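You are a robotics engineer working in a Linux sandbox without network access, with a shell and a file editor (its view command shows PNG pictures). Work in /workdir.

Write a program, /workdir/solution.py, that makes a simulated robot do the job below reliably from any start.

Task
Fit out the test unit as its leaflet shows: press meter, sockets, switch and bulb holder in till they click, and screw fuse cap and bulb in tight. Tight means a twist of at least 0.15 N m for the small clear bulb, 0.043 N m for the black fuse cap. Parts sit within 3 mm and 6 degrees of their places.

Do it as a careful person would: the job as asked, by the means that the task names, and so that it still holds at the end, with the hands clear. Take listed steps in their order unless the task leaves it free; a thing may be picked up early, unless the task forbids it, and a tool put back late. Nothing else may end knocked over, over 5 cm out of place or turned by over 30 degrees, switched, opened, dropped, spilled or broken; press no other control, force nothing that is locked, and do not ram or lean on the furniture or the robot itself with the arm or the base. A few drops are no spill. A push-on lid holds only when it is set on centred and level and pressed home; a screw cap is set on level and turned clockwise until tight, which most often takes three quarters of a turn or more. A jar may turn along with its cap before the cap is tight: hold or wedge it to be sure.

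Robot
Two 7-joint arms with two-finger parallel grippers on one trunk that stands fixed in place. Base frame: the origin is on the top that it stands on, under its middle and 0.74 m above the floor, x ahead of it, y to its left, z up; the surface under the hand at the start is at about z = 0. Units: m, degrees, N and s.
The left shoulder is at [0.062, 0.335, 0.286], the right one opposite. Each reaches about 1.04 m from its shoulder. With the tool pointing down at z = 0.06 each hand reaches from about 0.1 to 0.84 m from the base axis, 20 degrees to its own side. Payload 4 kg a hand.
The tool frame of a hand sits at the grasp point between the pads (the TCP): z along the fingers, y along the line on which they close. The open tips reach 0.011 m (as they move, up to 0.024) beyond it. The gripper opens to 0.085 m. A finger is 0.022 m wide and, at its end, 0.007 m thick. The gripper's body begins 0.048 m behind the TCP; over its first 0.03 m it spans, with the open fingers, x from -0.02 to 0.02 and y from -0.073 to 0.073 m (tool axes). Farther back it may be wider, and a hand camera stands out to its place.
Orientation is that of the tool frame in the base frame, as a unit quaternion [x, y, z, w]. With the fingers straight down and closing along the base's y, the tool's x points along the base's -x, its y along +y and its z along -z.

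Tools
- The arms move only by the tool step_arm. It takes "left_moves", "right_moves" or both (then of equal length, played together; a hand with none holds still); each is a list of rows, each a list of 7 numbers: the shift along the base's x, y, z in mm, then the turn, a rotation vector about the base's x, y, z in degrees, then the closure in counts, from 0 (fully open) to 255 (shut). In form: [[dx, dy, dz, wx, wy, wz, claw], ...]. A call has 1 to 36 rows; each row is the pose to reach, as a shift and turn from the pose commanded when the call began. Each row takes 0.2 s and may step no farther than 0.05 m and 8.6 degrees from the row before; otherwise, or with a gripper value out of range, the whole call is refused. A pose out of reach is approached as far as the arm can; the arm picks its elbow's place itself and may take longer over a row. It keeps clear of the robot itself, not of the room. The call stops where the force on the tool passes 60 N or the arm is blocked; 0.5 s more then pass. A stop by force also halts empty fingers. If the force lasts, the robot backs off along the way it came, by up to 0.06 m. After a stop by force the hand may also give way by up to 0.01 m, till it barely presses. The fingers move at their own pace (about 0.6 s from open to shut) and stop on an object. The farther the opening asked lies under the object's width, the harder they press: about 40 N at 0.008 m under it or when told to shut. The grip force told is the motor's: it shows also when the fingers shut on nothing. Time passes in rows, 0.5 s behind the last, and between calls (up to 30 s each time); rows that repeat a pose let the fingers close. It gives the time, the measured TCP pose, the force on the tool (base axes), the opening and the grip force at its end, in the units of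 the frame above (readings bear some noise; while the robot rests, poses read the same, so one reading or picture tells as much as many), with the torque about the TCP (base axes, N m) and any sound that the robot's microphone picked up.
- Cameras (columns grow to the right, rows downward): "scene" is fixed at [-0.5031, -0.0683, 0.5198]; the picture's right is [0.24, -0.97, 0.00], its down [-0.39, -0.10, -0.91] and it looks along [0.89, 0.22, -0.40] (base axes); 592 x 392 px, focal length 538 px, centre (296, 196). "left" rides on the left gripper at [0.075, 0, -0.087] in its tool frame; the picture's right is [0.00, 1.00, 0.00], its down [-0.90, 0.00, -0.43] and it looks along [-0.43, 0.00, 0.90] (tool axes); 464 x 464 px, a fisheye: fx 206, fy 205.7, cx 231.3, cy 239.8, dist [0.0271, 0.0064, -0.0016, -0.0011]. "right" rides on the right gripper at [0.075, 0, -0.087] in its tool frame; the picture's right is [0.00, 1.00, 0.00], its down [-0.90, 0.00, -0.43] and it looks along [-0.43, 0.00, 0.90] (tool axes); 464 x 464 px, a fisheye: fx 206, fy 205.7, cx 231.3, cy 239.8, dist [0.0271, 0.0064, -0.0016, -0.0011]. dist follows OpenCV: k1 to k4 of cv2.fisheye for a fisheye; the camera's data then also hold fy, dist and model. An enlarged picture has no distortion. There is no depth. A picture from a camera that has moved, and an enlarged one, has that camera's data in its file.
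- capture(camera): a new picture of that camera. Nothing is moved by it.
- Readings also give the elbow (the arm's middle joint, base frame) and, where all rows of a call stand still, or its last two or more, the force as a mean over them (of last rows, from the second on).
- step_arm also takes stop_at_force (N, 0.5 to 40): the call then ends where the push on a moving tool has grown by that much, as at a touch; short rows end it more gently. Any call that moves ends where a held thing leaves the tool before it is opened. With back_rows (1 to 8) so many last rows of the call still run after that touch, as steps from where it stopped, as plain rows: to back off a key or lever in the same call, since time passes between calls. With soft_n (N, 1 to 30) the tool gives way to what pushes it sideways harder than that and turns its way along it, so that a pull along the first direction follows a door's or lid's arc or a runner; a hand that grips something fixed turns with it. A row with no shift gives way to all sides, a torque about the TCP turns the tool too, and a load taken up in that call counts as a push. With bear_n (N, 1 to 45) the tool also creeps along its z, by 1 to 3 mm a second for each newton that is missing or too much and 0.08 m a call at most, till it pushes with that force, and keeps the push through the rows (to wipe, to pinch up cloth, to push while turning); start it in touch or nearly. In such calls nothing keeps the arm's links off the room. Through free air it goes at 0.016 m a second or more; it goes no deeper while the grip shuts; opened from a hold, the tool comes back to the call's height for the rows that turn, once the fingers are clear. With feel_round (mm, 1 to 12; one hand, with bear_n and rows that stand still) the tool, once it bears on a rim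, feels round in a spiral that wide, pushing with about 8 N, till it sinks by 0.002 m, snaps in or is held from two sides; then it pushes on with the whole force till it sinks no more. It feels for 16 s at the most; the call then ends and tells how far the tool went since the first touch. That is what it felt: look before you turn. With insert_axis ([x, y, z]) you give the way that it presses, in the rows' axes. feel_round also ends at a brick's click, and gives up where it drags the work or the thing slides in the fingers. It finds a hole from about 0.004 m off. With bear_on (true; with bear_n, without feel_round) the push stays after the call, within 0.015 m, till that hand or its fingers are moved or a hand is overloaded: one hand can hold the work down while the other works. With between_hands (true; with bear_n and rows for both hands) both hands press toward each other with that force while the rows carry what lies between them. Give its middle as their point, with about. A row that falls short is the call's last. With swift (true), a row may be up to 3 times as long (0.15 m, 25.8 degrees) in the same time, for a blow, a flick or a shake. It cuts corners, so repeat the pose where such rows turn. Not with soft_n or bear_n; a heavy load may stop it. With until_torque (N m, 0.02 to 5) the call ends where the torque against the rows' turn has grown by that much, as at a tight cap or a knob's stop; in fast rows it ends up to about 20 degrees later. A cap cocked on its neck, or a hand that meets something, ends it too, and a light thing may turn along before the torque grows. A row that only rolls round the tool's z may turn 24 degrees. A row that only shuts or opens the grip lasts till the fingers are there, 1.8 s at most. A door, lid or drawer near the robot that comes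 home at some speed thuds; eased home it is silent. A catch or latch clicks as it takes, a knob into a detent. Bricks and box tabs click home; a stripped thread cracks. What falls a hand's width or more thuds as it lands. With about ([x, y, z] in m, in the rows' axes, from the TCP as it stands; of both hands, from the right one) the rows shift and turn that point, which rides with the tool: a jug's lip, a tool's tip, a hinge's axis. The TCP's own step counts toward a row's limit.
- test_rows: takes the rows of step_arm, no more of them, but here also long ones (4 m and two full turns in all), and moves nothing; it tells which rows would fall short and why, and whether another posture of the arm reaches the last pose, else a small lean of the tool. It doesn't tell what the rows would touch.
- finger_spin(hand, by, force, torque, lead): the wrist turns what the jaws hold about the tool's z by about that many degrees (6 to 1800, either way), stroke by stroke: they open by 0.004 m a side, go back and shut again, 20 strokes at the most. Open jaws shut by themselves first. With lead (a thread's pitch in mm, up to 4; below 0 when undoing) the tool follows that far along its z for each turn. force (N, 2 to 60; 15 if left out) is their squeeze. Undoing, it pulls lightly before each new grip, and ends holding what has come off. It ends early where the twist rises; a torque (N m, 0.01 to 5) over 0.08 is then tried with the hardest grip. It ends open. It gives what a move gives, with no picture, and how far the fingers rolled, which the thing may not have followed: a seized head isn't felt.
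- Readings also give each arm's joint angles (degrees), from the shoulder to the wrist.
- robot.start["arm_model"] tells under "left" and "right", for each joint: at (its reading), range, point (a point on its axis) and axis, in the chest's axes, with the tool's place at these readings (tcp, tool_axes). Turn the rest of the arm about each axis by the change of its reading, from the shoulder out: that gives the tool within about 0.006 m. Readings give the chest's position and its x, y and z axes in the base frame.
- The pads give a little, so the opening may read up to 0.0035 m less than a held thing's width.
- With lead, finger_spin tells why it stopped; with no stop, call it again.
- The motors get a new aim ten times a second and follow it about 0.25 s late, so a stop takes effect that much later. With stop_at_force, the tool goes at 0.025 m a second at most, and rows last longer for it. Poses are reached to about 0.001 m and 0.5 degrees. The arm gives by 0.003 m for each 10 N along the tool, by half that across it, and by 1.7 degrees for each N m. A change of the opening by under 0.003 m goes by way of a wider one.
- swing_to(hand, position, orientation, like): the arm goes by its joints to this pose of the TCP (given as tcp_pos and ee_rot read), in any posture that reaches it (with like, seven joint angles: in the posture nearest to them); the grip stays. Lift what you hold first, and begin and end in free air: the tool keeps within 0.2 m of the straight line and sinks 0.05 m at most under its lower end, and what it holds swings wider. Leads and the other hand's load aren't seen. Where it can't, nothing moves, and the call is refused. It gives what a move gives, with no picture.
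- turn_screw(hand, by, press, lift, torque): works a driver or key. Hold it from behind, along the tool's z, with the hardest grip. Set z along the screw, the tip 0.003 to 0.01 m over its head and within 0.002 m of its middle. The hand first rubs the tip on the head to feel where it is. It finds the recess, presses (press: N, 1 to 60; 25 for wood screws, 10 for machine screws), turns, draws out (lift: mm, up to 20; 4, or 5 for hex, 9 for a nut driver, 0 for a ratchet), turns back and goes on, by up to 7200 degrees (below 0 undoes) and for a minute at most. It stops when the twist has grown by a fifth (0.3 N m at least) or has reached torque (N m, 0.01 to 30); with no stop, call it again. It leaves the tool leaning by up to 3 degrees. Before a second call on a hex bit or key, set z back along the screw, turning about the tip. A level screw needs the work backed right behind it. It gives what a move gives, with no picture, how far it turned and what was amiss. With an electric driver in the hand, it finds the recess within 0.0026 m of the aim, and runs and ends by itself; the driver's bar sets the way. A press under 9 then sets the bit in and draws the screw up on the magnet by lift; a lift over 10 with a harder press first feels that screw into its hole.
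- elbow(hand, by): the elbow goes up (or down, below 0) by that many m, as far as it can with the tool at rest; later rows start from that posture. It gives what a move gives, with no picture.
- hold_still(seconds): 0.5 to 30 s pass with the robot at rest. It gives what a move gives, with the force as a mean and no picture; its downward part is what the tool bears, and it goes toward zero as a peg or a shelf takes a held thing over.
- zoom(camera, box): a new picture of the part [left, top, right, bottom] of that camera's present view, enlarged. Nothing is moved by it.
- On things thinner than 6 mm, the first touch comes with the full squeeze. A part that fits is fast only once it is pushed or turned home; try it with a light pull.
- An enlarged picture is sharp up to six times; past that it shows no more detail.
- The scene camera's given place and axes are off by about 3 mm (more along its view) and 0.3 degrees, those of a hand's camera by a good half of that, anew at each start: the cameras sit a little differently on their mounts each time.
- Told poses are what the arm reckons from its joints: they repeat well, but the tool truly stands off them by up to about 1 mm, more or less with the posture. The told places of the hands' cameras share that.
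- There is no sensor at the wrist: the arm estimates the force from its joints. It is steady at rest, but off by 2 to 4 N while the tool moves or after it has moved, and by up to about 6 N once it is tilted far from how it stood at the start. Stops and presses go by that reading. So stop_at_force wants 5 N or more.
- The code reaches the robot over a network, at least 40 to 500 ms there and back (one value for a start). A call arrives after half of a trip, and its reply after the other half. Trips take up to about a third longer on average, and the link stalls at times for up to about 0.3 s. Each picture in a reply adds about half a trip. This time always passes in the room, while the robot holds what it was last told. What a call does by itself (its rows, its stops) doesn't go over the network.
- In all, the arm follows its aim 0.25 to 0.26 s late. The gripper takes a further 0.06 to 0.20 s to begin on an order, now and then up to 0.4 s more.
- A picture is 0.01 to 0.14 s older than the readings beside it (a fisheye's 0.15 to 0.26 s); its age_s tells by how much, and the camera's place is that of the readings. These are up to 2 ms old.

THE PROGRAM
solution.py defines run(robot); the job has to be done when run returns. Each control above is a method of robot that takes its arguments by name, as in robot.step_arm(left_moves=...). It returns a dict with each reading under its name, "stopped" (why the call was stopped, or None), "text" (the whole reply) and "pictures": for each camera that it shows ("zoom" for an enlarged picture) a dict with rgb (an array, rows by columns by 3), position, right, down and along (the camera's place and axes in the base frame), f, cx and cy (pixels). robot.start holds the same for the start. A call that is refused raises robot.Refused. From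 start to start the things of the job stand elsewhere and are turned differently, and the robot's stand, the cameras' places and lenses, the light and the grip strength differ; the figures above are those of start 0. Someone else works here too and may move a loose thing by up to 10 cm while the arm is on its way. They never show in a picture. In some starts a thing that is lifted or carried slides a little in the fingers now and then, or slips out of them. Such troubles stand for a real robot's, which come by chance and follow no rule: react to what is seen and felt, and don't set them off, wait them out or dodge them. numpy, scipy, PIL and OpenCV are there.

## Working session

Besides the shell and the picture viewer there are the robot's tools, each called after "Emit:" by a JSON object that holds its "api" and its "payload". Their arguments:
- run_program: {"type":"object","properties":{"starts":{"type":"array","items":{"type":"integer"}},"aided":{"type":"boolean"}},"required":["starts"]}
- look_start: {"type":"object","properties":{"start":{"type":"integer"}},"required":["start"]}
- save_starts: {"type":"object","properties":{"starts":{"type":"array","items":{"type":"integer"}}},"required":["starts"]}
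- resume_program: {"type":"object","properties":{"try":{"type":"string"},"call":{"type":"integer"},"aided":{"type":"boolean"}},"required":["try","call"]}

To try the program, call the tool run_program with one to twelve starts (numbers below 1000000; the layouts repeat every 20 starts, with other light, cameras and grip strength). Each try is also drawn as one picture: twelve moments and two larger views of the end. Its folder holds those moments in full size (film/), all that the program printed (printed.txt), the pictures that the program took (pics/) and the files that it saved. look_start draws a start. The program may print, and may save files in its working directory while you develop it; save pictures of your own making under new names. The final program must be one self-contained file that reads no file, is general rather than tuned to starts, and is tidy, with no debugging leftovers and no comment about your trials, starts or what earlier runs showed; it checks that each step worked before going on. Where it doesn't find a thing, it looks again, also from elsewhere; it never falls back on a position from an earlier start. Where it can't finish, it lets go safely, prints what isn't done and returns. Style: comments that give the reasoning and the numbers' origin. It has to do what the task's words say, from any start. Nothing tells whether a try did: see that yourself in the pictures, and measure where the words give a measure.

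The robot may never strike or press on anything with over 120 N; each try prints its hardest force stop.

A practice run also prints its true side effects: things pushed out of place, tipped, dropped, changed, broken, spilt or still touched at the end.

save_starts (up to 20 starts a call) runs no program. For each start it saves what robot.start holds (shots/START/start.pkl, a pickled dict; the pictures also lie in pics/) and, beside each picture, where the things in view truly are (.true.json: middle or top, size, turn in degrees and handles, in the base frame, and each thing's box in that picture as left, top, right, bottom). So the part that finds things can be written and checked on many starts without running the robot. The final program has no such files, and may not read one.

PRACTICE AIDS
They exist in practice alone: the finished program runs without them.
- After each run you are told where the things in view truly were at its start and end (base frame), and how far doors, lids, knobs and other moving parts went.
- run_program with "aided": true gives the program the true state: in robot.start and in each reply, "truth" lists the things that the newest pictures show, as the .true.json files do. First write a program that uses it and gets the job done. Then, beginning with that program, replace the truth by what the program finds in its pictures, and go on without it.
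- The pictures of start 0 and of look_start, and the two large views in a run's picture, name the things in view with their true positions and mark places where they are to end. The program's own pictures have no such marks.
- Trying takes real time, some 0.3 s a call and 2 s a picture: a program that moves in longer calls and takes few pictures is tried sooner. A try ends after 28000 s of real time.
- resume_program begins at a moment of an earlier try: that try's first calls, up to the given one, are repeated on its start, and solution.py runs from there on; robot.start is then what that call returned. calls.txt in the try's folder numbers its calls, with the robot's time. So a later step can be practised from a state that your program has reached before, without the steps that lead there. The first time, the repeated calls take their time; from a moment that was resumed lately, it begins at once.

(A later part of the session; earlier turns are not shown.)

```bash
cd /workdir; ls src dev; wc -l src/*.py; cat src/60_plan.py
```

```text
dev:
build.sh
core.py
data.py
deaf.py
dims.py
drops.py
dumpfits.py
e1.py
e2.py
e3.py
e4.py
e5.py
e6.py
e7.py
e8.py
e9.py
ed.py
fake.py
grab.py
hooks.py
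lg.sh
lst.py
m1.py
m2.py
m3.py
m4.py
meas.py
meas2.py
mini.py
mont.py
ortho.py
pics.py
postures.py
rec.py
replay.py
slides.py
t_fall.py
t_held.py
t_plan.py
t_rec.py
t_unit.py

src:
10_head.py
20_shapes.py
25_models.py
30_vision.py
35_search.py
40_arm.py
50_bench.py
60_plan.py
70_job.py
   99 src/10_head.py
  154 src/20_shapes.py
  152 src/25_models.py
  159 src/30_vision.py
  155 src/35_search.py
  200 src/40_arm.py
  408 src/50_bench.py
  218 src/60_plan.py
  272 src/70_job.py
 1817 total
# --------------------------------------------------------------------------------------- planning

# hold: the tool's pose in the part's frame. square: whether the pads lie flat on its sides.
# shallow: whether only their tips do.
Grasp = namedtuple("Grasp", "hold width opening square shallow cost")
# where: the part's pose. host: the thing in whose hole that is, if any. hover: the tool's pose in
# free air from which it gets there in a straight line.
Place = namedtuple("Place", "where host hover cost")
Move = namedtuple("Move", "part arm grasp source target")

MOST_ROLL = np.sin(np.radians(33))  # rolled farther, the hand's lower finger meets the table


def grasps(part, most=14, leans=range(-60, 61, 10)):
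    """Ways to take hold of a part as it lies, plainest first, up to some cost.

    The fingers close square to the part's sides, or at a cost along any level line. The hand may
    lean in the plane of its pads, hold with their side or only their tips, and open less widely.
    """
    boxlike = len(part.handles[0].corners) == 8
    sides = [(part.pose @ pose(yaw=yaw))[:3, 1] for yaw in range(0, 360, 90 if boxlike else 15)]
    lines = [(heading_of(side) - 90, np.degrees(np.arcsin(side[2])), True)
             for side in sides if abs(side[2]) < MOST_ROLL]
    lines += [(heading, 0, False) for heading in range(0, 360, 15)
              if np.max(sides @ pose(yaw=heading)[:3, 1]) < 0.99]
    options = []
    for style in itertools.product(lines, leans, (0, -4, 4, -8, 8), (False, True), (11, 6),
                                   (False, True)):
        (_, roll, square), lean, offset, shallow, play, spare = style
        cost = (abs(lean) / 15 + round(abs(roll) / 5) / 2 + (offset / 3.5) ** 2 + 2 * shallow
                + 2 * (play < 10) + 4 * spare + 6 * (not square))
        if cost < most:
            options.append((cost, style))
    for cost, ((heading, roll, square), lean, offset, shallow, play, spare) in sorted(options):
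        handle = part.handles[spare]
        frame = pose(*apply(part.pose, handle.centre), heading, 0, roll)
        across = apply(inv(frame) @ part.pose, handle.corners)[:, 1]
        width = np.ptp(across) + 2 * handle.rounding
        depth = part.bite / (3 if shallow else 1) - np.interp(width, OPENINGS, TIPS)
        hand = (frame @ pose(0, (across.min() + across.max()) / 2, pitch=lean) @ DOWNWARD
                @ pose(offset, 0, depth))
        if width + play < OPENINGS[-1]:
            yield Grasp(inv(part.pose) @ hand, width, round(width + play), square, shallow, cost)


class Planner:
    """Chooses the next move that brings a part nearer to being fitted."""

    def __init__(self, bench):
        self.bench = bench
        self.failed = []  # moves that have gone wrong
        self.awkward = []  # points from which a part couldn't be stood up
        self.no_exit = set()  # targets from which a part couldn't go on to its seat
        self.effort = 0  # how often the access to a grasp was worked out

    def access(self, arm, part, grasp, host=None, margin=2.0):
        """How an arm gets to and from a grasp on a part, as a Place; None if it can't."""
        bench, where = self.bench, part.pose @ grasp.hold
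        angles = arm.angles_for(where)
        if angles is None or abs(angles[6]) > 135:
            return None
        self.effort += 1
        hand, held = hand_model(grasp.opening), part.at(inv(grasp.hold))
        others = bench.things(part, bench.table)
        # The fingers may come down on a host as the part ends its way into the hole.
        end = shifted(where, 7 * UP) if host else where
        if (hand.at(end).gap(others, margin) < margin
                or hand.at(where).gap([bench.table, part], 1.5) < 1.5):
            return None
        at_end = bench.clearance(arm, end, [hand], others)
        for way in [UP] if host else [UP, -where[:3, 2]]:
            least = at_end
            for distance in range(15, 166, 15):
                if least < margin:
                    break
                hover = shifted(where, distance * way)
                least = min(least, bench.clearance(arm, hover, [hand], others))
                if hand.at(hover).gap([part], 1.5) < 1.5:
                    break
                if distance > 40 and bench.clearance(
                        arm, hover, [hand, held], bench.things(part) + [part]) >= FREE:
                    return Place(part.pose, host, hover, strain(angles) + 12 / least)
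        return None

    def moves(self, part, choices, targets, margin):
        bench = self.bench
        verticals = np.reshape([where[2, :3] for where, _ in targets], (-1, 3))
        # A part that is held askew may turn in the fingers: it can only be set down as it was.
        alike = (verticals @ part.pose[2, :3] > 0.99) & np.equal([h for _, h in targets], None)
        for grasp in choices:
            # At the target, too, the hand is to lean by little more than 60 degrees.
            _, rolled, pointing = (verticals @ grasp.hold[:3, :3]).T
            fitting = (abs(rolled) < MOST_ROLL) & (pointing < -0.47) & (alike | grasp.square)
            suitable = list(itertools.compress(targets, fitting))
            for arm in bench.arms if suitable else ():
                source = self.access(arm, part, grasp, margin=margin)
                target = source and self.place(arm, part, grasp, suitable)
                if target:
                    yield Move(part, arm, grasp, source, target)

    def place(self, arm, part, grasp, targets):
        """The easiest of the targets, pairs of a pose and a host, to put a held part at."""
        def awkwardness(target):
            angles = arm.angles_for(target[0] @ grasp.hold)
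            return np.inf if angles is None else strain(angles)

        targets = [target for target in targets if target[0].tobytes() not in self.no_exit]
        for where, host in sorted(targets, key=awkwardness)[:30]:
            place = self.access(arm, part.at(where), grasp, host)
            if not place:
                continue
            # A part is only stood where it can go straight to its seat from, with room to spare.
            if (host is self.bench.unit or tilt_of(where) > 10
                    or self.direct(part.at(where), margin=2.5, among=2)):
                return place
            self.no_exit.add(where.tobytes())
        return None

    def best(self, moves, among):
        def cost(move):
            # What has gone wrong is tried in another way next time, if there is one.
            repeated = sum(norm(step_between(other.source.hover, move.source.hover)) < 25
                           for other in self.failed if other.arm is move.arm)
            return (move.grasp.cost + move.source.cost + move.target.cost + 2 * repeated
                    + 3 * (move.arm is not self.bench.arm))

        def passable(move):
            part, arm, grasp, source, target = move
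            hand, held = hand_model(grasp.opening), part.at(inv(grasp.hold))
            return (self.bench.route(arm, arm.hub, source.hover, [hand]) is not None
                    and self.bench.route(arm, source.hover, target.hover, [hand, held]) is not None)

        return first(filter(passable, sorted(itertools.islice(moves, among), key=cost)))

    def spots(self, part):
        """For each arm, a few well spread points of the table in easy reach and with room."""
        bench = self.bench
        points = np.array(list(itertools.product(range(60, 660, 15), range(-400, 560, 15), [10.0])))
        room = -bench.past_edge(points)
        for thing in bench.things(part, bench.table):
            for solid in thing.solids:
                room = np.minimum(room, solid.distance(apply(inv(thing.pose), points)))
        usable = room > part.radius + 5
        for arm in 3 * bench.arms:
            stretch = abs(norm(points[:, :2] - arm.shoulder[:2], axis=1) - 480)
            merit = np.minimum(room, 90) - 0.1 * stretch - 0.03 * norm(points - part.middle, axis=1)
            merit[~usable | (stretch > 200)] = -np.inf
            if np.isfinite(merit.max()):
                spot = points[merit.argmax()]
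                usable &= norm(points - spot, axis=1) > 70
                yield spot

    def on_table(self, part, attitudes, level=0.0):
        return [(part.resting(pose(*spot, yaw) @ shifted(attitude, -attitude[:3, 3])
                              @ pose(*-part.centre), level), None)
                for spot in self.spots(part) for attitude in attitudes for yaw in range(0, 360, 30)]

    def upright_places(self, part):
        """Lists of targets at which a part can wait upright, the safer list first."""
        stand = self.bench.stand
        if part.nest is not None and stand.pose is not None:
            yield [(stand.pose @ part.nest @ pose(yaw=yaw), stand) for yaw in range(0, 360, 15)]
        yield self.on_table(part, [np.eye(4)])

    def direct(self, part, margin=1.5, among=24):
        """The best move straight to the part's seat, with the hand along the part's axis."""
        if tilt_of(part.pose) > 10:
            return None
        unit = self.bench.unit
        targets = [(unit.pose @ part.perch @ pose(yaw=yaw), unit)
                   for yaw in range(0, 360, part.repeat)]
        # What is screwed in must be held on the axis about which the hand turns.
        choices = [grasp for grasp in grasps(part, 4, [0]) if not grasp.shallow and (
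            not part.thread or norm(grasp.hold[:2, 3]) < 2 and tilt_of(grasp.hold) > 177)]
        return self.best(self.moves(part, choices, targets, margin), among)

    def aside(self, part, targets):
        """The best move to one of some targets, by any grasp, with a wide margin if possible."""
        return first(self.best(self.moves(part, grasps(part, most), targets, margin), 8)
                     for most, margin in ((8, 5), (14, 1.5)) if targets)

    def can_be_raised(self, part, targets):
        """Whether a part that lies on its side is easily stood up at any of some targets."""
        choices = [grasp for grasp in grasps(part, 5.5, (-50, -40, 40, 50)) if grasp.shallow]
        return bool(self.best(self.moves(part, choices, targets, 8), 2))

    def shift(self, part):
        """A move that stands a part up in a free place, or else makes that easier next time."""
        def target_lists():
            if tilt_of(part.pose) < 10:
                yield from self.upright_places(part)
                return
            as_it_is = self.on_table(part, [part.pose])
            if tilt_of(part.pose) > 135:
                # Tipped by 70 degrees, a part that stood on its head sinks onto its side. It is
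                # let go just above the table, since a pad's corner comes lower than the part.
                sides = [pose(pitch=110) @ pose(yaw=spin) for spin in (0, 90, 180, 270)]
                yield self.on_table(part, sides, 3.0)
            else:
                for upright in self.upright_places(part):
                    yield upright
                    yield [each for each in as_it_is
                           if self.can_be_raised(part.at(each[0]), upright)]
            self.awkward.append(part.middle)
            yield [each for each in as_it_is
                   if norm(part.at(each[0]).middle - self.awkward, axis=1).min() > 60]

        self.no_exit.clear()
        return first(self.aside(part, targets) for targets in target_lists())

    def next_move(self, part):
        """A move of the part, or else of a neighbour that hems it in; None if there is neither."""
        gaps = {other: part.gap([other], 60) for other in self.bench.parts
                if other is not part and not other.fitted and other.pose is not None}
        neighbours = [other for other in sorted(gaps, key=gaps.get) if gaps[other] < 60]
        return self.direct(part) or first(self.shift(each) for each in [part, *neighbours])
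```

```bash
cd /workdir; cat src/70_job.py
```

```text
# ---------------------------------------------------------------------------------------- the job

TOUCH = 7  # N; the force reading wanders by up to 4 N while the arm moves
PRESS = 18  # N; the catches give at about 10 N, and parts slide in the grip from 22 N on
STROKE = 120  # degrees by which a part is screwed in before the fingers take a new hold
TRIES = 24  # moves allowed for each part; a dead end counts as five


class Fitter:
    """Handles the parts."""

    def __init__(self, bench):
        self.bench, self.planner = bench, Planner(bench)
        self.last_touched = None  # where to look first for a part that is lost

    def squeeze(self, part, grasp):
        """Shut the fingers. Glass gets two thirds of the full force, which comes 8 mm under width."""
        self.bench.arm.set_opening(grasp.width - 6.5 if part.solids[0].colour == GLASS else 0)

    def grip(self, move):
        """Take hold of a part, looking again at each stage: it may be moved as the hand nears."""
        bench, (part, arm, grasp, source, _) = self.bench, move
        for stage in range(3):
            # Once the fingers are round it, they may hide too much of it for a measurement.
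            there = bench.refine(part) or stage and not bench.is_gone(part)
            if not there or norm(step_between(source.where, part.pose)[:3]) > 8:
                part.pose = None
                raise Setback("it is no longer where it was seen")
            goal = part.pose @ grasp.hold
            if stage and norm(step_between(arm.aim, goal)[:3]) < 1.2:
                break
            if not arm.line(goal, 5, stop_at_force=TOUCH):
                raise Setback("the hand didn't get down to it")
        self.squeeze(part, grasp)
        if arm.width < 10 or grasp.square and abs(arm.width - grasp.width) > 3.5:
            part.pose = None
            raise Setback("the fingers didn't close on it")
        held = inv(arm.pose) @ part.pose
        held[1, 3] = inv(grasp.hold)[1, 3]  # the closing fingers centre it between them
        arm.held, part.pose = part.at(held), None

    def still_held(self):
        """Whether the part is still in the hand: without it, the fingers shut as far as asked."""
        arm = self.bench.arm
        if arm.held and arm.width < np.interp(-arm.closure, np.negative(COUNTS), OPENINGS) + 2:
            arm.held = None
        return bool(arm.held)

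    def measure_held(self):
        """See how the part sits in the fingers. Tells whether it could be made out.

        Between the pads it can swivel, and slide, mostly downward. Matches are compared by the
        length of outline found, not by its share, which also grows if a faint piece is hidden.
        """
        bench, arm = self.bench, self.bench.arm
        hand, held = arm.pose, arm.held.at(arm.pose @ arm.held.pose)
        view, known = arm.zoom(held.middle, held.radius + 10), bench.scenery()
        axes = np.kron(np.eye(2), pose(yaw=heading_of(hand[:3, 1]) - 90)[:3, :3])
        firm = fit(held, view, known, axes * [1, 1, 0.7, 0.3, 0.7, 1.5], (2, 1.5, 0.8, 0.5))
        slid = max((fit(held.at(shifted(held.pose, axes[:3, :3] @ [x, 0, -z])), view, known,
                        axes * [3, 1, 8, 0.5, 10, 1.5], (5, 4, 3, 2, 1.5, 0.8, 0.5), held.pose)
                    for x, z in ((0, 0), (-5, 3), (5, 3), (0, 7))), key=lambda each: each.found)
        match = slid if slid.found > 1.3 * firm.found else firm
        if match.share > 0.4:
            arm.held = held.at(inv(hand) @ match.where)
        return match.share > 0.4

    def bring(self, grasp, place):
        """Carry the held part over a place. Gives the tool pose that puts it there."""
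        bench, arm, where, host = self.bench, self.bench.arm, place.where, place.host
        if self.still_held():
            bench.travel(place.hover)
        if not self.still_held():
            raise Setback("it slipped out of the fingers")
        if not self.measure_held() and host is bench.unit:
            raise Setback("it can't be made out in the hand")
        # The hand makes up for a little sliding, but a thread must stay on the wrist's axis.
        slid = abs(step_between(grasp.hold, inv(arm.held.pose)))
        aside, askew = (2.5, 4) if arm.held.thread and host is bench.unit else (7, 8)
        if norm(slid[:2]) > aside or slid[2] > 5 or norm(slid[3:5]) > askew:
            raise Setback("it has slid in the fingers")
        if host:
            within = inv(host.pose) @ where
            if not bench.refine(host, (host.middle + arm.held.at(where).middle) / 2, 80, 4):
                raise Setback(f"the {host.name} can't be made out")
            where = host.pose @ within
        return where @ inv(arm.held.pose)

    def lower_into(self, goal, depth):
        """Lower the held part into a hole, in which it is that deep when the tool is at goal."""
        arm = self.bench.arm

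        def entered():
            return arm.pose[2, 3] - goal[2, 3] < depth / 2

        if not arm.line(shifted(goal, (depth + 5) * UP), 10):
            raise Setback("the hand didn't get to the hole")
        arm.line(shifted(goal, -7 * UP), 1.5, stop_at_force=TOUCH)
        if not entered():
            arm.follow([arm.aim] * 4, bear_n=8, feel_round=3, insert_axis=[0, 0, -1])
        if not entered():
            raise Setback("it didn't go into its hole")

    def press_home(self):
        """Press the part in till it clicks, and then onto its seat.

        The click is the proof. A trial pull would undo it: the catches let go at about 7 N.
        """
        arm = self.bench.arm
        for _ in range(2):
            arm.shift(-18 * UP, 1.0, stop_at_force=PRESS)
            if arm.last_sound == "snap":
                return
        raise Setback("it didn't click in")

    def screw_home(self, part, grasp):
        """Turn the part till the twist is reached, and once more to see that it stays so.

        The strokes are kept short and about the wrist's middle. In long ones the arm helps by
        swinging its elbow far out, and the hand no longer stays on the thread's axis.
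        """
        arm, thread = self.bench.arm, part.thread
        start, stroke = arm.aim, STROKE / 2
        for _ in range((thread.turns + 2) * 360 // STROKE):
            text = arm.act("finger_spin", hand=arm.side, by=stroke, force=15,
                           torque=thread.torque, lead=thread.pitch)["text"]
            self.let_go(grasp)
            if arm.last_sound == "pop":  # the bulb has drawn its holder off the catches
                self.squeeze(part, grasp)
                try:
                    self.press_home()
                finally:
                    self.let_go(grasp)
            rolled = float(re.search(r"rolled: (-?[\d.]+)", text)[1])
            part.turned += rolled
            if "torque asked" in text and rolled < 15 and part.turned > 360 * (thread.turns - 0.5):
                return
            if "nothing" in text:
                raise Setback("it is no longer between the fingers")
            arm.line(shifted(start, (arm.aim[2, 3] - start[2, 3]) * UP) @ pose(yaw=-STROKE / 2))
            stroke = STROKE
        raise Setback("it didn't come tight")

    def let_go(self, grasp):
        self.bench.arm.set_opening(grasp.opening)
        self.bench.arm.held = None

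    def back_off(self, grasp, place):
        """Go back the way the hand came to a place, as far as it isn't back already."""
        arm = self.bench.arm
        way = unit_length(place.hover[:3, 3] - (place.where @ grasp.hold)[:3, 3])
        left = way @ (place.hover[:3, 3] - arm.aim[:3, 3])
        if left > 2 and norm(np.cross(way, place.hover[:3, 3] - arm.aim[:3, 3])) < 40:
            arm.shift(left * way)

    def set_down(self, part, grasp, place):
        arm, goal = self.bench.arm, self.bring(grasp, place)
        if place.host:
            self.lower_into(goal, STAND_TOP - part.nest[2, 3])
        else:
            arm.line(shifted(goal, 15 * UP), 10)
            arm.line(shifted(goal, -2 * UP), 1.0, stop_at_force=TOUCH)
        part.pose = place.where
        self.let_go(grasp)

    def check(self, part):
        """See that a part sits in its seat, well within the task's 3 mm and 6 degrees."""
        bench = self.bench
        for again in range(3):
            part.pose = bench.unit.pose @ part.seat
            if again:
                bench.go_and_look(apply(part.pose, part.solids[0].corners), (35, 20), 300)
            bench.refine(bench.unit, (bench.unit.middle + part.middle) / 2, 80, 4)
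            part.pose = seat = bench.unit.pose @ part.seat
            if bench.refine(part, turn=2):
                off = step_between(seat, part.pose)
                if norm(off[:3]) < 2.5 and norm(off[3:]) < 5:
                    part.pose, part.fitted = seat, True
                    return
        raise Setback("it doesn't show in its seat")

    def put_aside(self, part, grasp):
        """Set a part that is left in the hand down safely: upright, or else as it hangs."""
        arm, planner = self.bench.arm, self.planner
        hanging = part.at(arm.pose @ arm.held.pose)
        as_it_hangs = planner.on_table(hanging, [hanging.pose])
        for targets in [*planner.upright_places(hanging), as_it_hangs]:
            grasp = grasp._replace(hold=inv(arm.held.pose))
            place = planner.place(arm, part, grasp, targets)
            if place:
                with contextlib.suppress(Setback):
                    self.set_down(part, grasp, place)
                self.back_off(grasp, place)
                if not self.still_held():
                    return
        # With nowhere to go, it is lowered onto whatever is below rather than dropped.
        above = arm.aim
        arm.shift(-above[2, 3] * UP, 2, stop_at_force=TOUCH)
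        self.let_go(grasp)
        arm.line(above)

    def carry_out(self, move):
        """Make a move. However it ends, the hand is empty and in free air afterwards."""
        bench, (part, arm, grasp, source, target) = self.bench, move
        bench.use(arm)
        arm.set_opening(grasp.opening)
        bench.travel(source.hover)
        near, arm.last_sound = source, None
        try:
            self.grip(move)
            # A part that has dropped into its own hole stays in it.
            way = step_between(source.where, target.where)
            if target.host is not bench.unit or norm(way[:2]) > 3 or way[2] < -3:
                self.back_off(grasp, source)
                near = target
                if target.host is not bench.unit:
                    self.set_down(part, grasp, target)
                    return
                self.lower_into(self.bring(grasp, target), part.lead_in)
            if part.thread:
                self.screw_home(part, grasp)
            else:
                self.press_home()
            self.let_go(grasp)
        finally:
            self.last_touched = np.r_[arm.pose[:2, 3], 20.0]
            if not self.still_held():
                self.let_go(grasp)
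            self.back_off(grasp, near)
            if self.still_held():
                self.put_aside(part, grasp)
        self.check(part)

    def advance(self, part):
        """Make one move with a part, or with a neighbour that hems it in."""
        self.bench.inspect(part, self.last_touched)
        move = self.planner.next_move(part)
        if not move:
            raise DeadEnd("no hand can get at it")
        try:
            self.carry_out(move)
        except Setback:
            self.planner.failed.append(move)
            raise

    def fit(self, part):
        tries = TRIES
        while not part.fitted:
            if tries <= 0:
                raise Setback(f"the {part.name} could not be fitted")
            try:
                self.advance(part)
            except Setback as setback:
                print(f"{part.name}: {setback}")
                tries -= 4 * isinstance(setback, DeadEnd)
            tries -= 1


def run(robot):
    bench = Bench(robot)
    try:
        bench.get_ready()
        for part in bench.parts:
            Fitter(bench).fit(part)
    except Setback as setback:
        print(f"Stopping: {setback}")
    try:
        bench.withdraw()
    except Setback as setback:
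        print(f"The hand stays where it is: {setback}")
    undone = [part.name for part in bench.parts if not part.fitted]
    print("Not fitted: " + ", ".join(undone) if undone else "All parts are fitted.")
```

```bash
cd /workdir; cat src/10_head.py src/40_arm.py src/50_bench.py
```

```text
"""Fit out the test unit as its leaflet shows.

The leaflet's steps are: meter, both sockets, switch, fuse cap, bulb holder, bulb.

Everything on the table is known by a model made of convex solids. The same models serve to
find things in the hand cameras' pictures, to measure their poses by their outlines, and to keep
the hands off them. A part that can't go straight from where it lies to its place is first set
down somewhere better. Just before a part goes in, it and the unit are measured from one camera
pose, so that the errors of the arm drop out.

Lengths are in mm, angles in degrees. A pose is a 4 x 4 matrix, in the base frame unless its name
says otherwise.
"""
import contextlib
import copy
import itertools
import re
from collections import namedtuple
from functools import cached_property, lru_cache

import cv2
import numpy as np
from numpy.linalg import inv, norm
from scipy.ndimage import gaussian_filter1d, maximum_filter, minimum_filter
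from scipy.spatial import ConvexHull
from scipy.spatial.transform import Rotation


class Setback(Exception):
    """A step didn't work out; its text says how that showed."""


class DeadEnd(Setback):
    """A setback after which everything is as before, so that trying again seldom helps."""


def first(results):
    """The first of the results that isn't None; later ones aren't worked out."""
    return next((result for result in results if result is not None), None)


# ------------------------------------------------------------------------------------------ poses

UP = np.array([0.0, 0.0, 1.0])


def pose(x=0.0, y=0.0, z=0.0, yaw=0.0, pitch=0.0, roll=0.0):
    """A frame at (x, y, z), turned about z, then about its new y, then about its new x."""
    angles = np.radians([yaw, pitch, roll])
    (cz, cy, cx), (sz, sy, sx) = np.cos(angles), np.sin(angles)
    return np.array([[cz * cy, cz * sy * sx - sz * cx, cz * sy * cx + sz * sx, x],
                     [sz * cy, sz * sy * sx + cz * cx, sz * sy * cx - cz * sx, y],
                     [-sy, cy * sx, cy * cx, z], [0, 0, 0, 1]])


def apply(frame, points):
    return np.asarray(points, float) @ frame[:3, :3].T + frame[:3, 3]


def shifted(frame, shift):
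    new = frame.copy()
    new[:3, 3] += shift
    return new


def moved(frame, step):
    """The frame shifted by step[:3] and turned about its own origin by the vector step[3:]."""
    new = shifted(frame, step[:3])
    new[:3, :3] = Rotation.from_rotvec(step[3:], degrees=True).as_matrix() @ frame[:3, :3]
    return new


def step_between(start, end):
    """The step for which moved(start, step) is end."""
    turn = Rotation.from_matrix(end[:3, :3] @ start[:3, :3].T).as_rotvec(degrees=True)
    return np.r_[end[:3, 3] - start[:3, 3], turn]


def heading_of(vector):
    return np.degrees(np.arctan2(vector[1], vector[0]))


def tilt_of(frame):
    return np.degrees(np.arccos(np.clip(frame[2, 2], -1, 1)))


def wrapped(angle):
    return (angle + 180) % 360 - 180


def unit_length(vectors):
    return vectors / (norm(vectors, axis=-1, keepdims=True) + 1e-12)


# pose(x, y, z, yaw, pitch) @ DOWNWARD is a hand whose fingers point down, whose camera lies toward
# yaw, and which leans by pitch to the camera's side.
DOWNWARD = pose(roll=180)


# ------------------------------------------------------------------------------------------- arms

def camera_pose(picture):
    axes = np.column_stack([picture["right"], picture["down"], picture["along"]])
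    return moved(np.eye(4), np.r_[1000 * np.array(picture["position"]),
                                  Rotation.from_matrix(axes).as_rotvec(degrees=True)])


class Arm:
    """One arm with its gripper and camera.

    held: what it carries, posed in the tool frame.
    aim: the commanded tool pose, from which rows count. The true one scatters round it by 0.4 mm.
    last_sound: "snap" if catches were last heard to take, "pop" if they were heard to let go.
    """

    def __init__(self, robot, side):
        self.robot, self.side, self.reading = robot, side, robot.start
        self.closure, self.held, self.aim, self.last_sound = 0, None, self.pose, None
        left = side == "left"
        self.shoulder = np.array([60, 330 if left else -330, 285.8])
        # The signs that turn the joints' readings into the angles used here, alike for both arms.
        self.senses = np.array([-1, 1, 1, 1, 1, 1, 1] if left else [1, 1, -1, 1, -1, 1, -1])
        # Ready, the hand is over the middle of the table and above the leaflet. Parked, the arm
        # stands upright on its column, where the other one passes under it.
        self.ready = np.array([-35 if left else 50, 19, 0, 79, 0, 82, 0])
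        self.parked = np.array([5 if left else 50, -12, 0, 22, 0, 105, 0])
        self.hub = self.frames(self.ready)[-1]
        self.lens = robot.start["pictures"][side]
        self.told_mount = self.mount = inv(self.pose) @ camera_pose(self.lens)
        self.gains = self.white_balance()

    def read(self, name):
        return np.array(self.reading[f"{self.side}_{name}"], float)

    @property
    def pose(self):
        turn = Rotation.from_quat(self.read("ee_rot")).as_rotvec(degrees=True)
        return moved(np.eye(4), np.r_[1000 * self.read("tcp_pos"), turn])

    @property
    def angles(self):
        return self.read("joint angles") * self.senses

    @property
    def width(self):
        return 1000 * float(self.read("gripper_width"))

    @property
    def hand(self):
        return hand_model(round(self.width))

    def frames(self, angles):
        """The frames at shoulder, elbow, wrist and TCP, each with z along the next link."""
        upper = pose(*self.shoulder, angles[0], angles[1])
        fore = upper @ pose(0, 0, UPPER_ARM, angles[2], angles[3])
        wrist = fore @ pose(0, 0, FOREARM, angles[4], angles[5])
        return upper, fore, wrist, wrist @ pose(0, 0, WRIST, angles[6] + 180)

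    def links(self, angles):
        return [link.at(frame) for link, frame in zip(LINKS, self.frames(angles))]

    def body(self):
        return [self.hand.at(self.pose)] + self.links(self.angles)

    def angles_for(self, where, passing=False):
        """The joint angles for a tool pose with the elbow up; None near a limit or singularity.

        In passing, the arm may come nearer to these than where it is to work.
        """
        slack = 5 * passing
        wrist = where[:3, 3] - WRIST * where[:3, 2] - self.shoulder
        span = norm(wrist)
        if not 258 - slack < span < 726 + slack:  # the elbow bent by 142 and by 18 degrees
            return None
        bend = np.arccos((span ** 2 - UPPER_ARM ** 2 - FOREARM ** 2) / (2 * UPPER_ARM * FOREARM))
        lean = np.arccos(wrist[2] / span) - np.arcsin(FOREARM * np.sin(bend) / span)
        heading, lean, bend = heading_of(wrist), np.degrees(lean), np.degrees(bend)
        rest = pose(yaw=heading, pitch=lean + bend)[:3, :3].T @ where[:3, :3]
        angles = np.array([heading, lean, 0, bend, heading_of(rest[:, 2]), tilt_of(rest),
                           -heading_of(rest[2])])
        fine = (abs(heading) < 150 + slack and lean > 5 - slack
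                and abs(angles[4]) < 130 + slack and 10 - slack < angles[5] < 110 + slack)
        return angles if fine else None

    def act(self, control, **arguments):
        try:
            self.reading = getattr(self.robot, control)(**arguments)
        except self.robot.Refused as refusal:
            raise Setback(f"{control} was refused: {refusal}") from refusal
        self.aim = self.pose
        self.last_sound = [self.last_sound, *re.findall(r"snap|pop", self.reading["text"])][-1]
        return self.reading

    def follow(self, poses, **options):
        """Go through the poses, one a row. Tells whether the arm got to the last of them."""
        for done in range(0, len(poses), 22):  # less than half a turn a call
            start, batch = self.aim, poses[done:done + 22]
            rows = [[*step_between(start, where).tolist(), self.closure] for where in batch]
            reply = self.act("step_arm", **{f"{self.side}_moves": rows}, **options)
            off = step_between(batch[-1], self.pose)
            if "on the row's line" in reply["text"]:
                way = unit_length(np.array(rows[-1][:3]))
                self.aim = shifted(batch[-1], way * (way @ off[:3]))
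            if reply["stopped"] or norm(off) > 6:
                return False
            # A little of each miss is believed, so that a lasting one wears off.
            self.aim = moved(batch[-1], 0.15 * off)
        return True

    def line(self, goal, stride=20.0, **options):
        step = step_between(self.aim, goal)
        rows = int(max(norm(step[:3]) / stride, norm(step[3:]) / 5)) + 1
        return self.follow([moved(self.aim, step * (k + 1) / rows) for k in range(rows)], **options)

    def shift(self, way, stride=10.0, **options):
        return self.line(shifted(self.aim, way), stride, **options)

    def set_opening(self, opening):
        closure = int(round(np.interp(opening, OPENINGS, COUNTS)))
        if closure != self.closure:
            self.closure = closure
            self.follow([self.aim] * 2)

    def rise(self):
        """Go up to where a swing is safe: it may sink by 50 mm, and the leaflet is 265 mm high."""
        self.shift(max(0, 350 - self.aim[2, 3]) * UP, 20)

    def swing(self, angles):
        """Go to a posture by the joints. Where no way is found at once, it is taken in parts."""
        for parts in (1, 2, 3):
            try:
                for stage in np.linspace(self.angles, angles, parts + 1)[1:]:
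                    goal = self.frames(stage)[-1]
                    self.act("swing_to", hand=self.side, position=(goal[:3, 3] / 1000).tolist(),
                             orientation=Rotation.from_matrix(goal[:3, :3]).as_quat().tolist(),
                             like=(stage * self.senses).tolist())
            except Setback:
                continue
            if norm(step_between(self.pose, goal)) < 20:
                return
            break
        raise Setback(f"the {self.side} arm didn't get where it was to swing")

    def raise_elbow(self):
        """The elbow drifts aside as the tool turns. This puts it back where it is planned for."""
        planned = self.angles_for(self.pose, passing=True)
        if planned is not None:
            off = self.frames(planned)[1][:3, 3] - self.frames(self.angles)[1][:3, 3]
            if norm(off) > 70:
                self.act("elbow", hand=self.side, by=float(off[2]) / 1000 + 0.02)

    def view(self, picture):
        return View(picture, camera_pose(picture) @ inv(self.told_mount) @ self.mount, self.gains)

    def wide_view(self):
        """The geometry of the whole picture that the camera would take now."""
        return View(self.lens, self.pose @ self.mount)

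    def capture(self):
        return self.view(self.robot.capture(camera=self.side)["pictures"][self.side])

    def zoom(self, point, radius):
        """An enlarged picture of a ball around a point; six times at most, as more adds nothing."""
        wide = self.wide_view()
        ball = unit_length(np.array(list(itertools.product((-1, 0, 1), repeat=3))))
        pixels = wide.project(point + radius * ball)
        side = np.clip(np.ptp(pixels, axis=0).max(), wide.size[0] / 6, wide.size[0] / 2)
        corner = np.clip((pixels.min(0) + pixels.max(0) - side) / 2, 0, wide.size - side)
        frame = [int(edge) for edge in (*corner, *(corner + side))]
        return self.view(self.robot.zoom(camera=self.side, box=frame)["pictures"]["zoom"])

    def white_balance(self):
        """The gains that undo the camera's colour cast, as the gripper's black palm shows it."""
        view = View(self.lens, self.mount)
        palm = np.stack(np.meshgrid(range(-8, 9), range(-15, 16), [-48]), -1)[:, :, 0]
        gains = np.add(BLACK, TOE) / (sample(view.rgb, view.project(palm)).mean((0, 1)) + TOE)
        return gains / gains.mean()

    def calibrate(self):
        """Find where the camera truly sits on the hand, from how it sees the open fingers."""
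        hand = self.pose
        view = self.zoom(hand[:3, 3], 56)
        # Behind the black fingers lies blue table or something light: pale blue stands for both.
        backdrop = [Thing("backdrop", [block(900, 900, (60, 70), PALE_BLUE)], hand)]
        model = Thing("fingers", fingers(self.width))
        match = max(
            (fit(model.at(hand @ pose(*offset)), view, backdrop, [4, 4, 4, 0, 0, 0],
                 (4, 3, 2, 1, 0.5), expected=hand)
             for offset in itertools.product((-2, 2), repeat=3)), key=lambda each: each.share)
        if match.share < 0.4:
            raise Setback(f"the {self.side} camera doesn't show its fingers")
        self.mount = inv(match.where) @ hand @ self.mount


def strain(angles):
    """How awkward a posture is: each term reaches 1 some way before its joint's limit."""
    return np.sum(((angles - [0, 45, 0, 85, 0, 60, 0]) / [120, 40, 90, 60, 100, 55, 100]) ** 4)


# -------------------------------------------------------------------------------------- the bench

FREE = 12.0  # the distance kept from everything at travelling speed
LINK_SLACK = 25.0  # kept in addition by the links, whose place is only roughly known
OVERHEAD = 130.0  # a height of the TCP at which the fingers pass over any loose thing
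RECOGNISED = 0.6  # the least merit with which a thing counts as found
CERTAIN = 0.7  # a merit that the wrong thing, or a wrong way of lying, hardly reaches
STILL_THERE = 0.45  # the least share of its outline that shows a thing; chance gives about 0.3


class Bench:
    """What is known of the things on the table, and how the arms look at them and pass them.

    One arm works at a time, while the other is parked.
    """

    def __init__(self, robot):
        self.arms = [Arm(robot, "right"), Arm(robot, "left")]
        self.table = Thing("table", [block(4000, 4000, (-40, 0), TABLE)], np.eye(4))
        self.bare = np.empty((0, 2))  # the corners of the area that was seen to be table
        self.viewpoints = []
        self.unit, self.stand = Thing("unit", UNIT), Thing("stand", STAND)
        self.leaflet = Thing("leaflet", LEAFLET, plain=False)
        self.wall = Thing("wall", [box((-900, 900), (0, 900), (0, 1200), PAPER)], plain=False)
        self.parts = parts_in_order()

    def loose(self):
        return [self.stand] + [part for part in self.parts if not part.fitted]

    def missing(self):
        return [thing for thing in self.loose() if thing.pose is None]

    def things(self, *but):
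        """The things in the room whose places are known."""
        names = [thing.name for thing in but]
        return [thing for thing in (self.unit, self.stand, *self.parts, self.leaflet, TRUNK,
                                    self.wall, self.table)
                if thing.pose is not None and thing.name not in names]

    def scenery(self, *but):
        return self.things(*but) + self.arms[0].body() + self.arms[1].body()
< truncated lines 342-433 >
... arm
            arm.swing(arm.ready)

    def go_and_look(self, targets, slants, distance):
        """Bring a camera to where it sees some points, from the first slant that allows it."""
        centre, options = targets.mean(0), []
        things = [thing for thing in self.things() if norm(thing.middle - centre) > 15]
        for (rank, slant), azimuth in itertools.product(enumerate(slants), range(0, 360, 20)):
            eye = apply(pose(*centre, azimuth, slant), distance * UP)
            reach = entries(things, eye, unit_length(targets - eye)).min(0)
            hidden = np.mean(reach < norm(targets - eye, axis=1) - 2)
            # Things show best against the table, and looking again helps only from elsewhere.
            cluttered = np.mean(eye[2] + reach * unit_length(targets - eye)[:, 2] > 1)
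            stale = sum(norm(eye - used) < 150 and norm(centre - seen) < 30
                        for used, seen in self.viewpoints)
            cost = 20 * hidden + 3 * cluttered + 5 * stale + 4 * rank
            # Turned 60 degrees aside, the camera looks past its own fingers.
            for arm, aside in itertools.product(self.arms, (-60, 60)):
                where = pose(*eye, azimuth + aside) @ DOWNWARD @ pose(*-arm.mount[:3, 3])
                angles = arm.angles_for(where)
                if angles is not None and abs(angles[6]) < 130:
                    way = norm(step_between(arm.pose, where)) / 300 if arm is self.arm else 4
                    options.append((cost + strain(angles) + way, arm, where, eye))
        for _, arm, where, eye in sorted(options, key=lambda option: option[0]):
            if (self.clearance(arm, where, [arm.hand], self.things()) >= FREE
                    and self.route(arm, arm.hub, where, [arm.hand])):
                self.viewpoints.append((eye, centre))
                self.use(arm)
                self.travel(where)
                return True
        return False

    # ................................................................................... looking

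    def overview(self, view, level=0.0, cell=2.5):
        """A wide picture as a patch under the camera. It also shows how far the table goes."""
        patch = Patch(view, self.scenery(), [*view.eye[:2], level], 1.3 * view.eye[2], cell)
        # Only areas 40 mm wide count: the floor and the next bench have small blue things too.
        seen = patch.ground[minimum_filter(patch.bare, int(40 / cell), mode="constant")]
        points = np.vstack([self.bare, seen[:, :2]])
        if len(points) > 100:
            self.bare = points[ConvexHull(points).vertices]
        return patch

    def close_up(self, centre, radius, *unknown):
        """An enlarged picture of a spot as a patch."""
        view, reach = self.arm.zoom(centre, radius + 20), radius + 30
        return Patch(view, self.scenery(*unknown), centre, reach, max(1.0, reach / 55))

    def refine(self, thing, around=None, radius=None, shift=3.0, turn=3.0):
        """Measure a thing anew from where the camera is. Tells whether it is still there."""
        view = self.arm.zoom(thing.middle if around is None else around, radius or thing.radius + 8)
        expected = thing.pose
        if tilt_of(expected) < 3:
            expected = pose(*expected[:3, 3], heading_of(expected[:3, 0]))
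        if abs(thing.resting(expected)[2, 3] - expected[2, 3]) < 3:  # it is on the table
            expected = thing.resting(expected)
        match = fit(thing, view, self.scenery(thing), resting(shift, turn),
                    (1.3 * shift, shift, shift / 2, 0.8, 0.5), expected)
        if match.share > STILL_THERE:
            thing.pose = match.where
        return match.share > STILL_THERE

    def find_unit(self):
        """Find the unit from above, and the leaflet behind it. The wall is behind the leaflet."""
        view = self.arm.capture()
        self.unit.pose = None
        patch = self.overview(view, PANEL, 4.0)
        guesses = [self.unit.at(pose(yaw=yaw)) for yaw in range(0, 360, 5)]
        self.unit.pose = patch.likeliest(guesses)[0].pose
        if not self.refine(self.unit, shift=8):
            self.unit.pose = None
            return False
        behind = self.unit.pose @ pose(y=150)
        patch = Patch(view, self.scenery(), behind[:3, 3], 380, 4.0)
        share, hem = max((patch.slide(Thing("hem", LEAFLET_HEM, behind @ pose(yaw=yaw)))
                          for yaw in range(-20, 21, 2)), key=lambda each: each[0])
        if share < 0.3:
            return False
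        self.leaflet.pose = fit(hem, view, patch.known, [20, 20, 0, 0, 0, 3], (16, 10, 6, 4)).where
        rear = apply(inv(self.unit.pose) @ self.leaflet.pose, self.leaflet.corners)[:, 1].max()
        self.wall.pose = self.unit.pose @ pose(y=rear)
        return True

    def guesses(self, things, fallen, patch):
        """The likeliest poses in which some things rest on something at the middle of a patch."""
        def level_under(point, ground):
            return round(100 - entries(ground, np.r_[point[:2], 100], -UP[None]).min())

        supports = [each for each in self.things() if each not in self.parts or each.fitted]
        # What shows against the table may stand on the panel, and the other way round.
        sight = unit_length(patch.centre - patch.eye)
        by_unit = norm(np.cross(sight, self.unit.middle - patch.eye)) < self.unit.radius + 50
        for level in {0, level_under(patch.centre, supports), PANEL * by_unit}:
            twins = [twin for thing in things
                     for twin in thing.lying(thing.fallen if fallen else [(0, 0)], level)]
            for guess in patch.likeliest(twins):
                ground = [each for each in supports if each.name != guess.name]
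                if guess.gap(ground, 5) < 5 and level_under(guess.middle, ground) < level + 15:
                    yield guess

    def in_holes(self, centre):
        """The parts that could sit near a point in their own holes, in the unit or the stand."""
        holes = [(part, host, hole) for part in self.parts if not part.fitted for host, hole in (
            (self.unit, part.seat), (self.unit, part.perch), (self.stand, part.nest))]
        placed = [part.at(host.pose @ hole) for part, host, hole in holes
                  if hole is not None and host.pose is not None]
        return [part for part in placed if norm((part.middle - centre)[:2]) < 25]

    def identify(self, patches, hunches=()):
        """Which loose things some pictures of one spot may show, and how they lie; best first."""
        def doubt(thing):
            # Of the many fallen poses one may match a little better by chance.
            return 0.03 * (tilt_of(thing.pose) > 10) + 0.1 * (thing.name in elsewhere) - thing.merit

        centre = patches[0].centre
        elsewhere = {thing.name: thing for thing in self.loose()
                     if thing.pose is not None and norm(thing.middle - centre) > 25}
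        likely = [thing for thing in self.loose() if thing.name not in elsewhere]
        found = [judged(thing, patches) for thing in [*hunches, *self.in_holes(centre)]]
        for fallen, things in itertools.product((False, True), (likely, elsewhere.values())):
            if fallen and found[0].merit > 0.8:
                things = [thing for thing in things if thing.name == found[0].name]
            found += [judged(guess, patches) for guess in self.guesses(things, fallen, patches[0])]
            found.sort(key=doubt)
        if len(patches) > 2 and found[0].merit < CERTAIN:
            # A part may also lean on something, or hang in a hole by a corner.
            for part in (thing for thing in likely if thing.fallen):
                attitudes = itertools.product(range(20, 180, 20), range(0, part.repeat, 30))
                found += leaning(part.lying(attitudes, centre[2] - 15), patches)
        return sorted(found, key=doubt)

    def believe(self, twin):
        """Take over the pose of a thing's twin, unless it is better known to be elsewhere."""
        thing = next(thing for thing in self.loose() if thing.name == twin.name)
        if twin.merit < RECOGNISED or self.past_edge(twin.middle) > 20 or (
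                thing.pose is not None and twin.merit < thing.merit and not self.is_gone(thing)):
            return False
        thing.pose, thing.merit = twin.pose, twin.merit
        return True

    def is_gone(self, thing, view=None):
        """Whether a picture plainly shows that a thing is no longer where it was."""
        if not self.arm.wide_view().shows_point(thing.middle):
            return False
        view = view or self.arm.zoom(thing.middle, thing.radius + 20)
        patch = Patch(view, self.scenery(thing), thing.middle, 2 * thing.radius, 1.5)
        explained, in_sight = patch.explained(thing)
        return (in_sight > 0.5 and explained < 0.1 and
                fit(thing, view, patch.known, resting(3, 3), (4, 3, 1.5, 0.5)).share < STILL_THERE)

    def scan(self):
        """Take a wide picture, forget what it shows to be gone, and identify what is new in it.

        Gives hunches: the best matches where something lies that was not recognised.
        """
        view, tried, hunches = self.arm.capture(), [], []
        for thing in self.loose():
            if thing.pose is not None and self.is_gone(thing, view) and self.is_gone(thing):
                thing.pose = None
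        # Each thing that is recognised leaves the rest of the picture easier to tell apart.
        for _ in range(16):
            patch = self.overview(view)
            spots = [(centre, radius)
                     for centre, radius in patch.strange_spots(self.past_edge(patch.ground) < 10)
                     if radius < 130 and all(norm(centre - other) > 15 for other in tried)]
            if not spots:
                break
            centre, radius = min(spots, key=lambda spot: norm(spot[0] - view.eye))
            # What stands out may be just a piece of a part.
            best = self.identify([self.close_up(centre, max(radius, 35))])[0]
            if not self.believe(best):
                tried.append(centre)
                if best.merit > RECOGNISED / 2 and self.past_edge(best.middle) < 20:
                    hunches.append(best)
        return hunches

    def examine(self, hunch, radius):
        """Look from close by at where a thing may be. Gives the best match for what is there.

        A slanted view also shows how a foot is turned under a wider top. A fallen part is looked
        at from several sides, since from one of them it may resemble another way of lying.
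        """
        found, patches = [hunch], []
        for _ in range(3):
            self.go_and_look(apply(hunch.pose, hunch.corners), (50, 35, 15), 300)
            patches.insert(0, self.close_up(hunch.middle, radius, hunch))
            found = self.identify(patches, found[:4])
            enough = len(patches) > 1 or tilt_of(found[0].pose) + tilt_of(hunch.pose) < 10
            if found[0].merit < RECOGNISED / 2 or found[0].merit > CERTAIN and enough:
                break
        return found[0]

    def search(self, hint=None):
        """Look over the table: from here or at a hinted point, then at what is unclear or hidden.

        This yields after each picture, so that the caller can stop when it has what it wants.
        """
        def look_at(points):
            return self.go_and_look(points, (20, 35, 5), 350)

        grid = itertools.product(range(-200, 841, 20), range(-800, 801, 20), [10.0])
        unseen = np.array([point for point in grid if norm(point) < 880])
        for thing in self.things(*self.parts):
            for solid in thing.solids:
                unseen = unseen[solid.distance(apply(inv(thing.pose), unseen)) > 5]
        if hint is not None:
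            look_at(hint[None])
        hunches, examined = [], []
        for look in range(20):
            hunches = [hunch for hunch in hunches + self.scan()
                       if all(norm(hunch.middle - point) > 30 for point in examined)]
            view, scenery = self.arm.wide_view(), self.scenery()
            reach = norm(unseen - view.eye, axis=1)
            in_sight = entries(scenery, view.eye, unit_length(unseen - view.eye)).min(0) > reach
            # Beyond 45 degrees from the vertical a small part is easily overlooked.
            unseen = unseen[~(in_sight & view.shows_point(unseen) & (reach < 1.4 * view.eye[2]))]
            yield
            while True:
                left = unseen[self.past_edge(unseen) < 20]
                if hunches and (look % 2 == 0 or not len(left)):
                    hunch = max(hunches, key=lambda each: each.merit)
                    examined.append(hunch.middle)
                    self.believe(self.examine(hunch, 40))
                    break
                if not len(left):
                    return
                # Parts are laid out around the unit, so hidden places near it count most.
                weights = np.exp(-norm(unseen - self.unit.middle, axis=1) / 150)
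                best = left[((norm(left[:, None] - unseen, axis=2) < 110) @ weights).argmax()]
                close = norm(unseen - best, axis=1) < 70
                points, unseen = unseen[close], unseen[~close]
                if look_at(points):
                    break

    def get_ready(self):
        """Bring both arms into a known posture, calibrate their cameras and find everything."""
        for arm in self.arms:
            arm.rise()
        right, left = self.arms
        left.calibrate()
        left.swing(left.parked)
        right.swing(right.ready)
        right.calibrate()
        for turn in (0, 20, -15, 35):
            if turn:
                right.swing(right.ready + [turn, 0, 0, 0, 0, 0, 0])
            if self.find_unit():
                break
        else:
            raise Setback("the test unit and its leaflet were not found")
        for _ in self.search():
            if not self.missing():
                return

    def confirm(self, part):
        """Make sure of a part. Tells whether it is about where it was thought to be."""
        before, best = part.middle, self.examine(part, part.radius)
        part.pose = None
        self.believe(best)
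        return part.pose is not None and norm(part.middle - before) < 20

    def inspect(self, part, hint):
        """Find a part, make sure of it, and measure what stands near it from the same place."""
        for _ in itertools.chain([None], self.search(hint)):
            if any(part.pose is not None and self.confirm(part) for _ in range(2)):
                for thing in [self.unit, *self.loose()]:
                    if thing.pose is not None and part.gap([thing], 30) < 30:
                        self.refine(thing)
                self.scan()
                if part.pose is not None:
                    return
        raise DeadEnd("it was not found")
```

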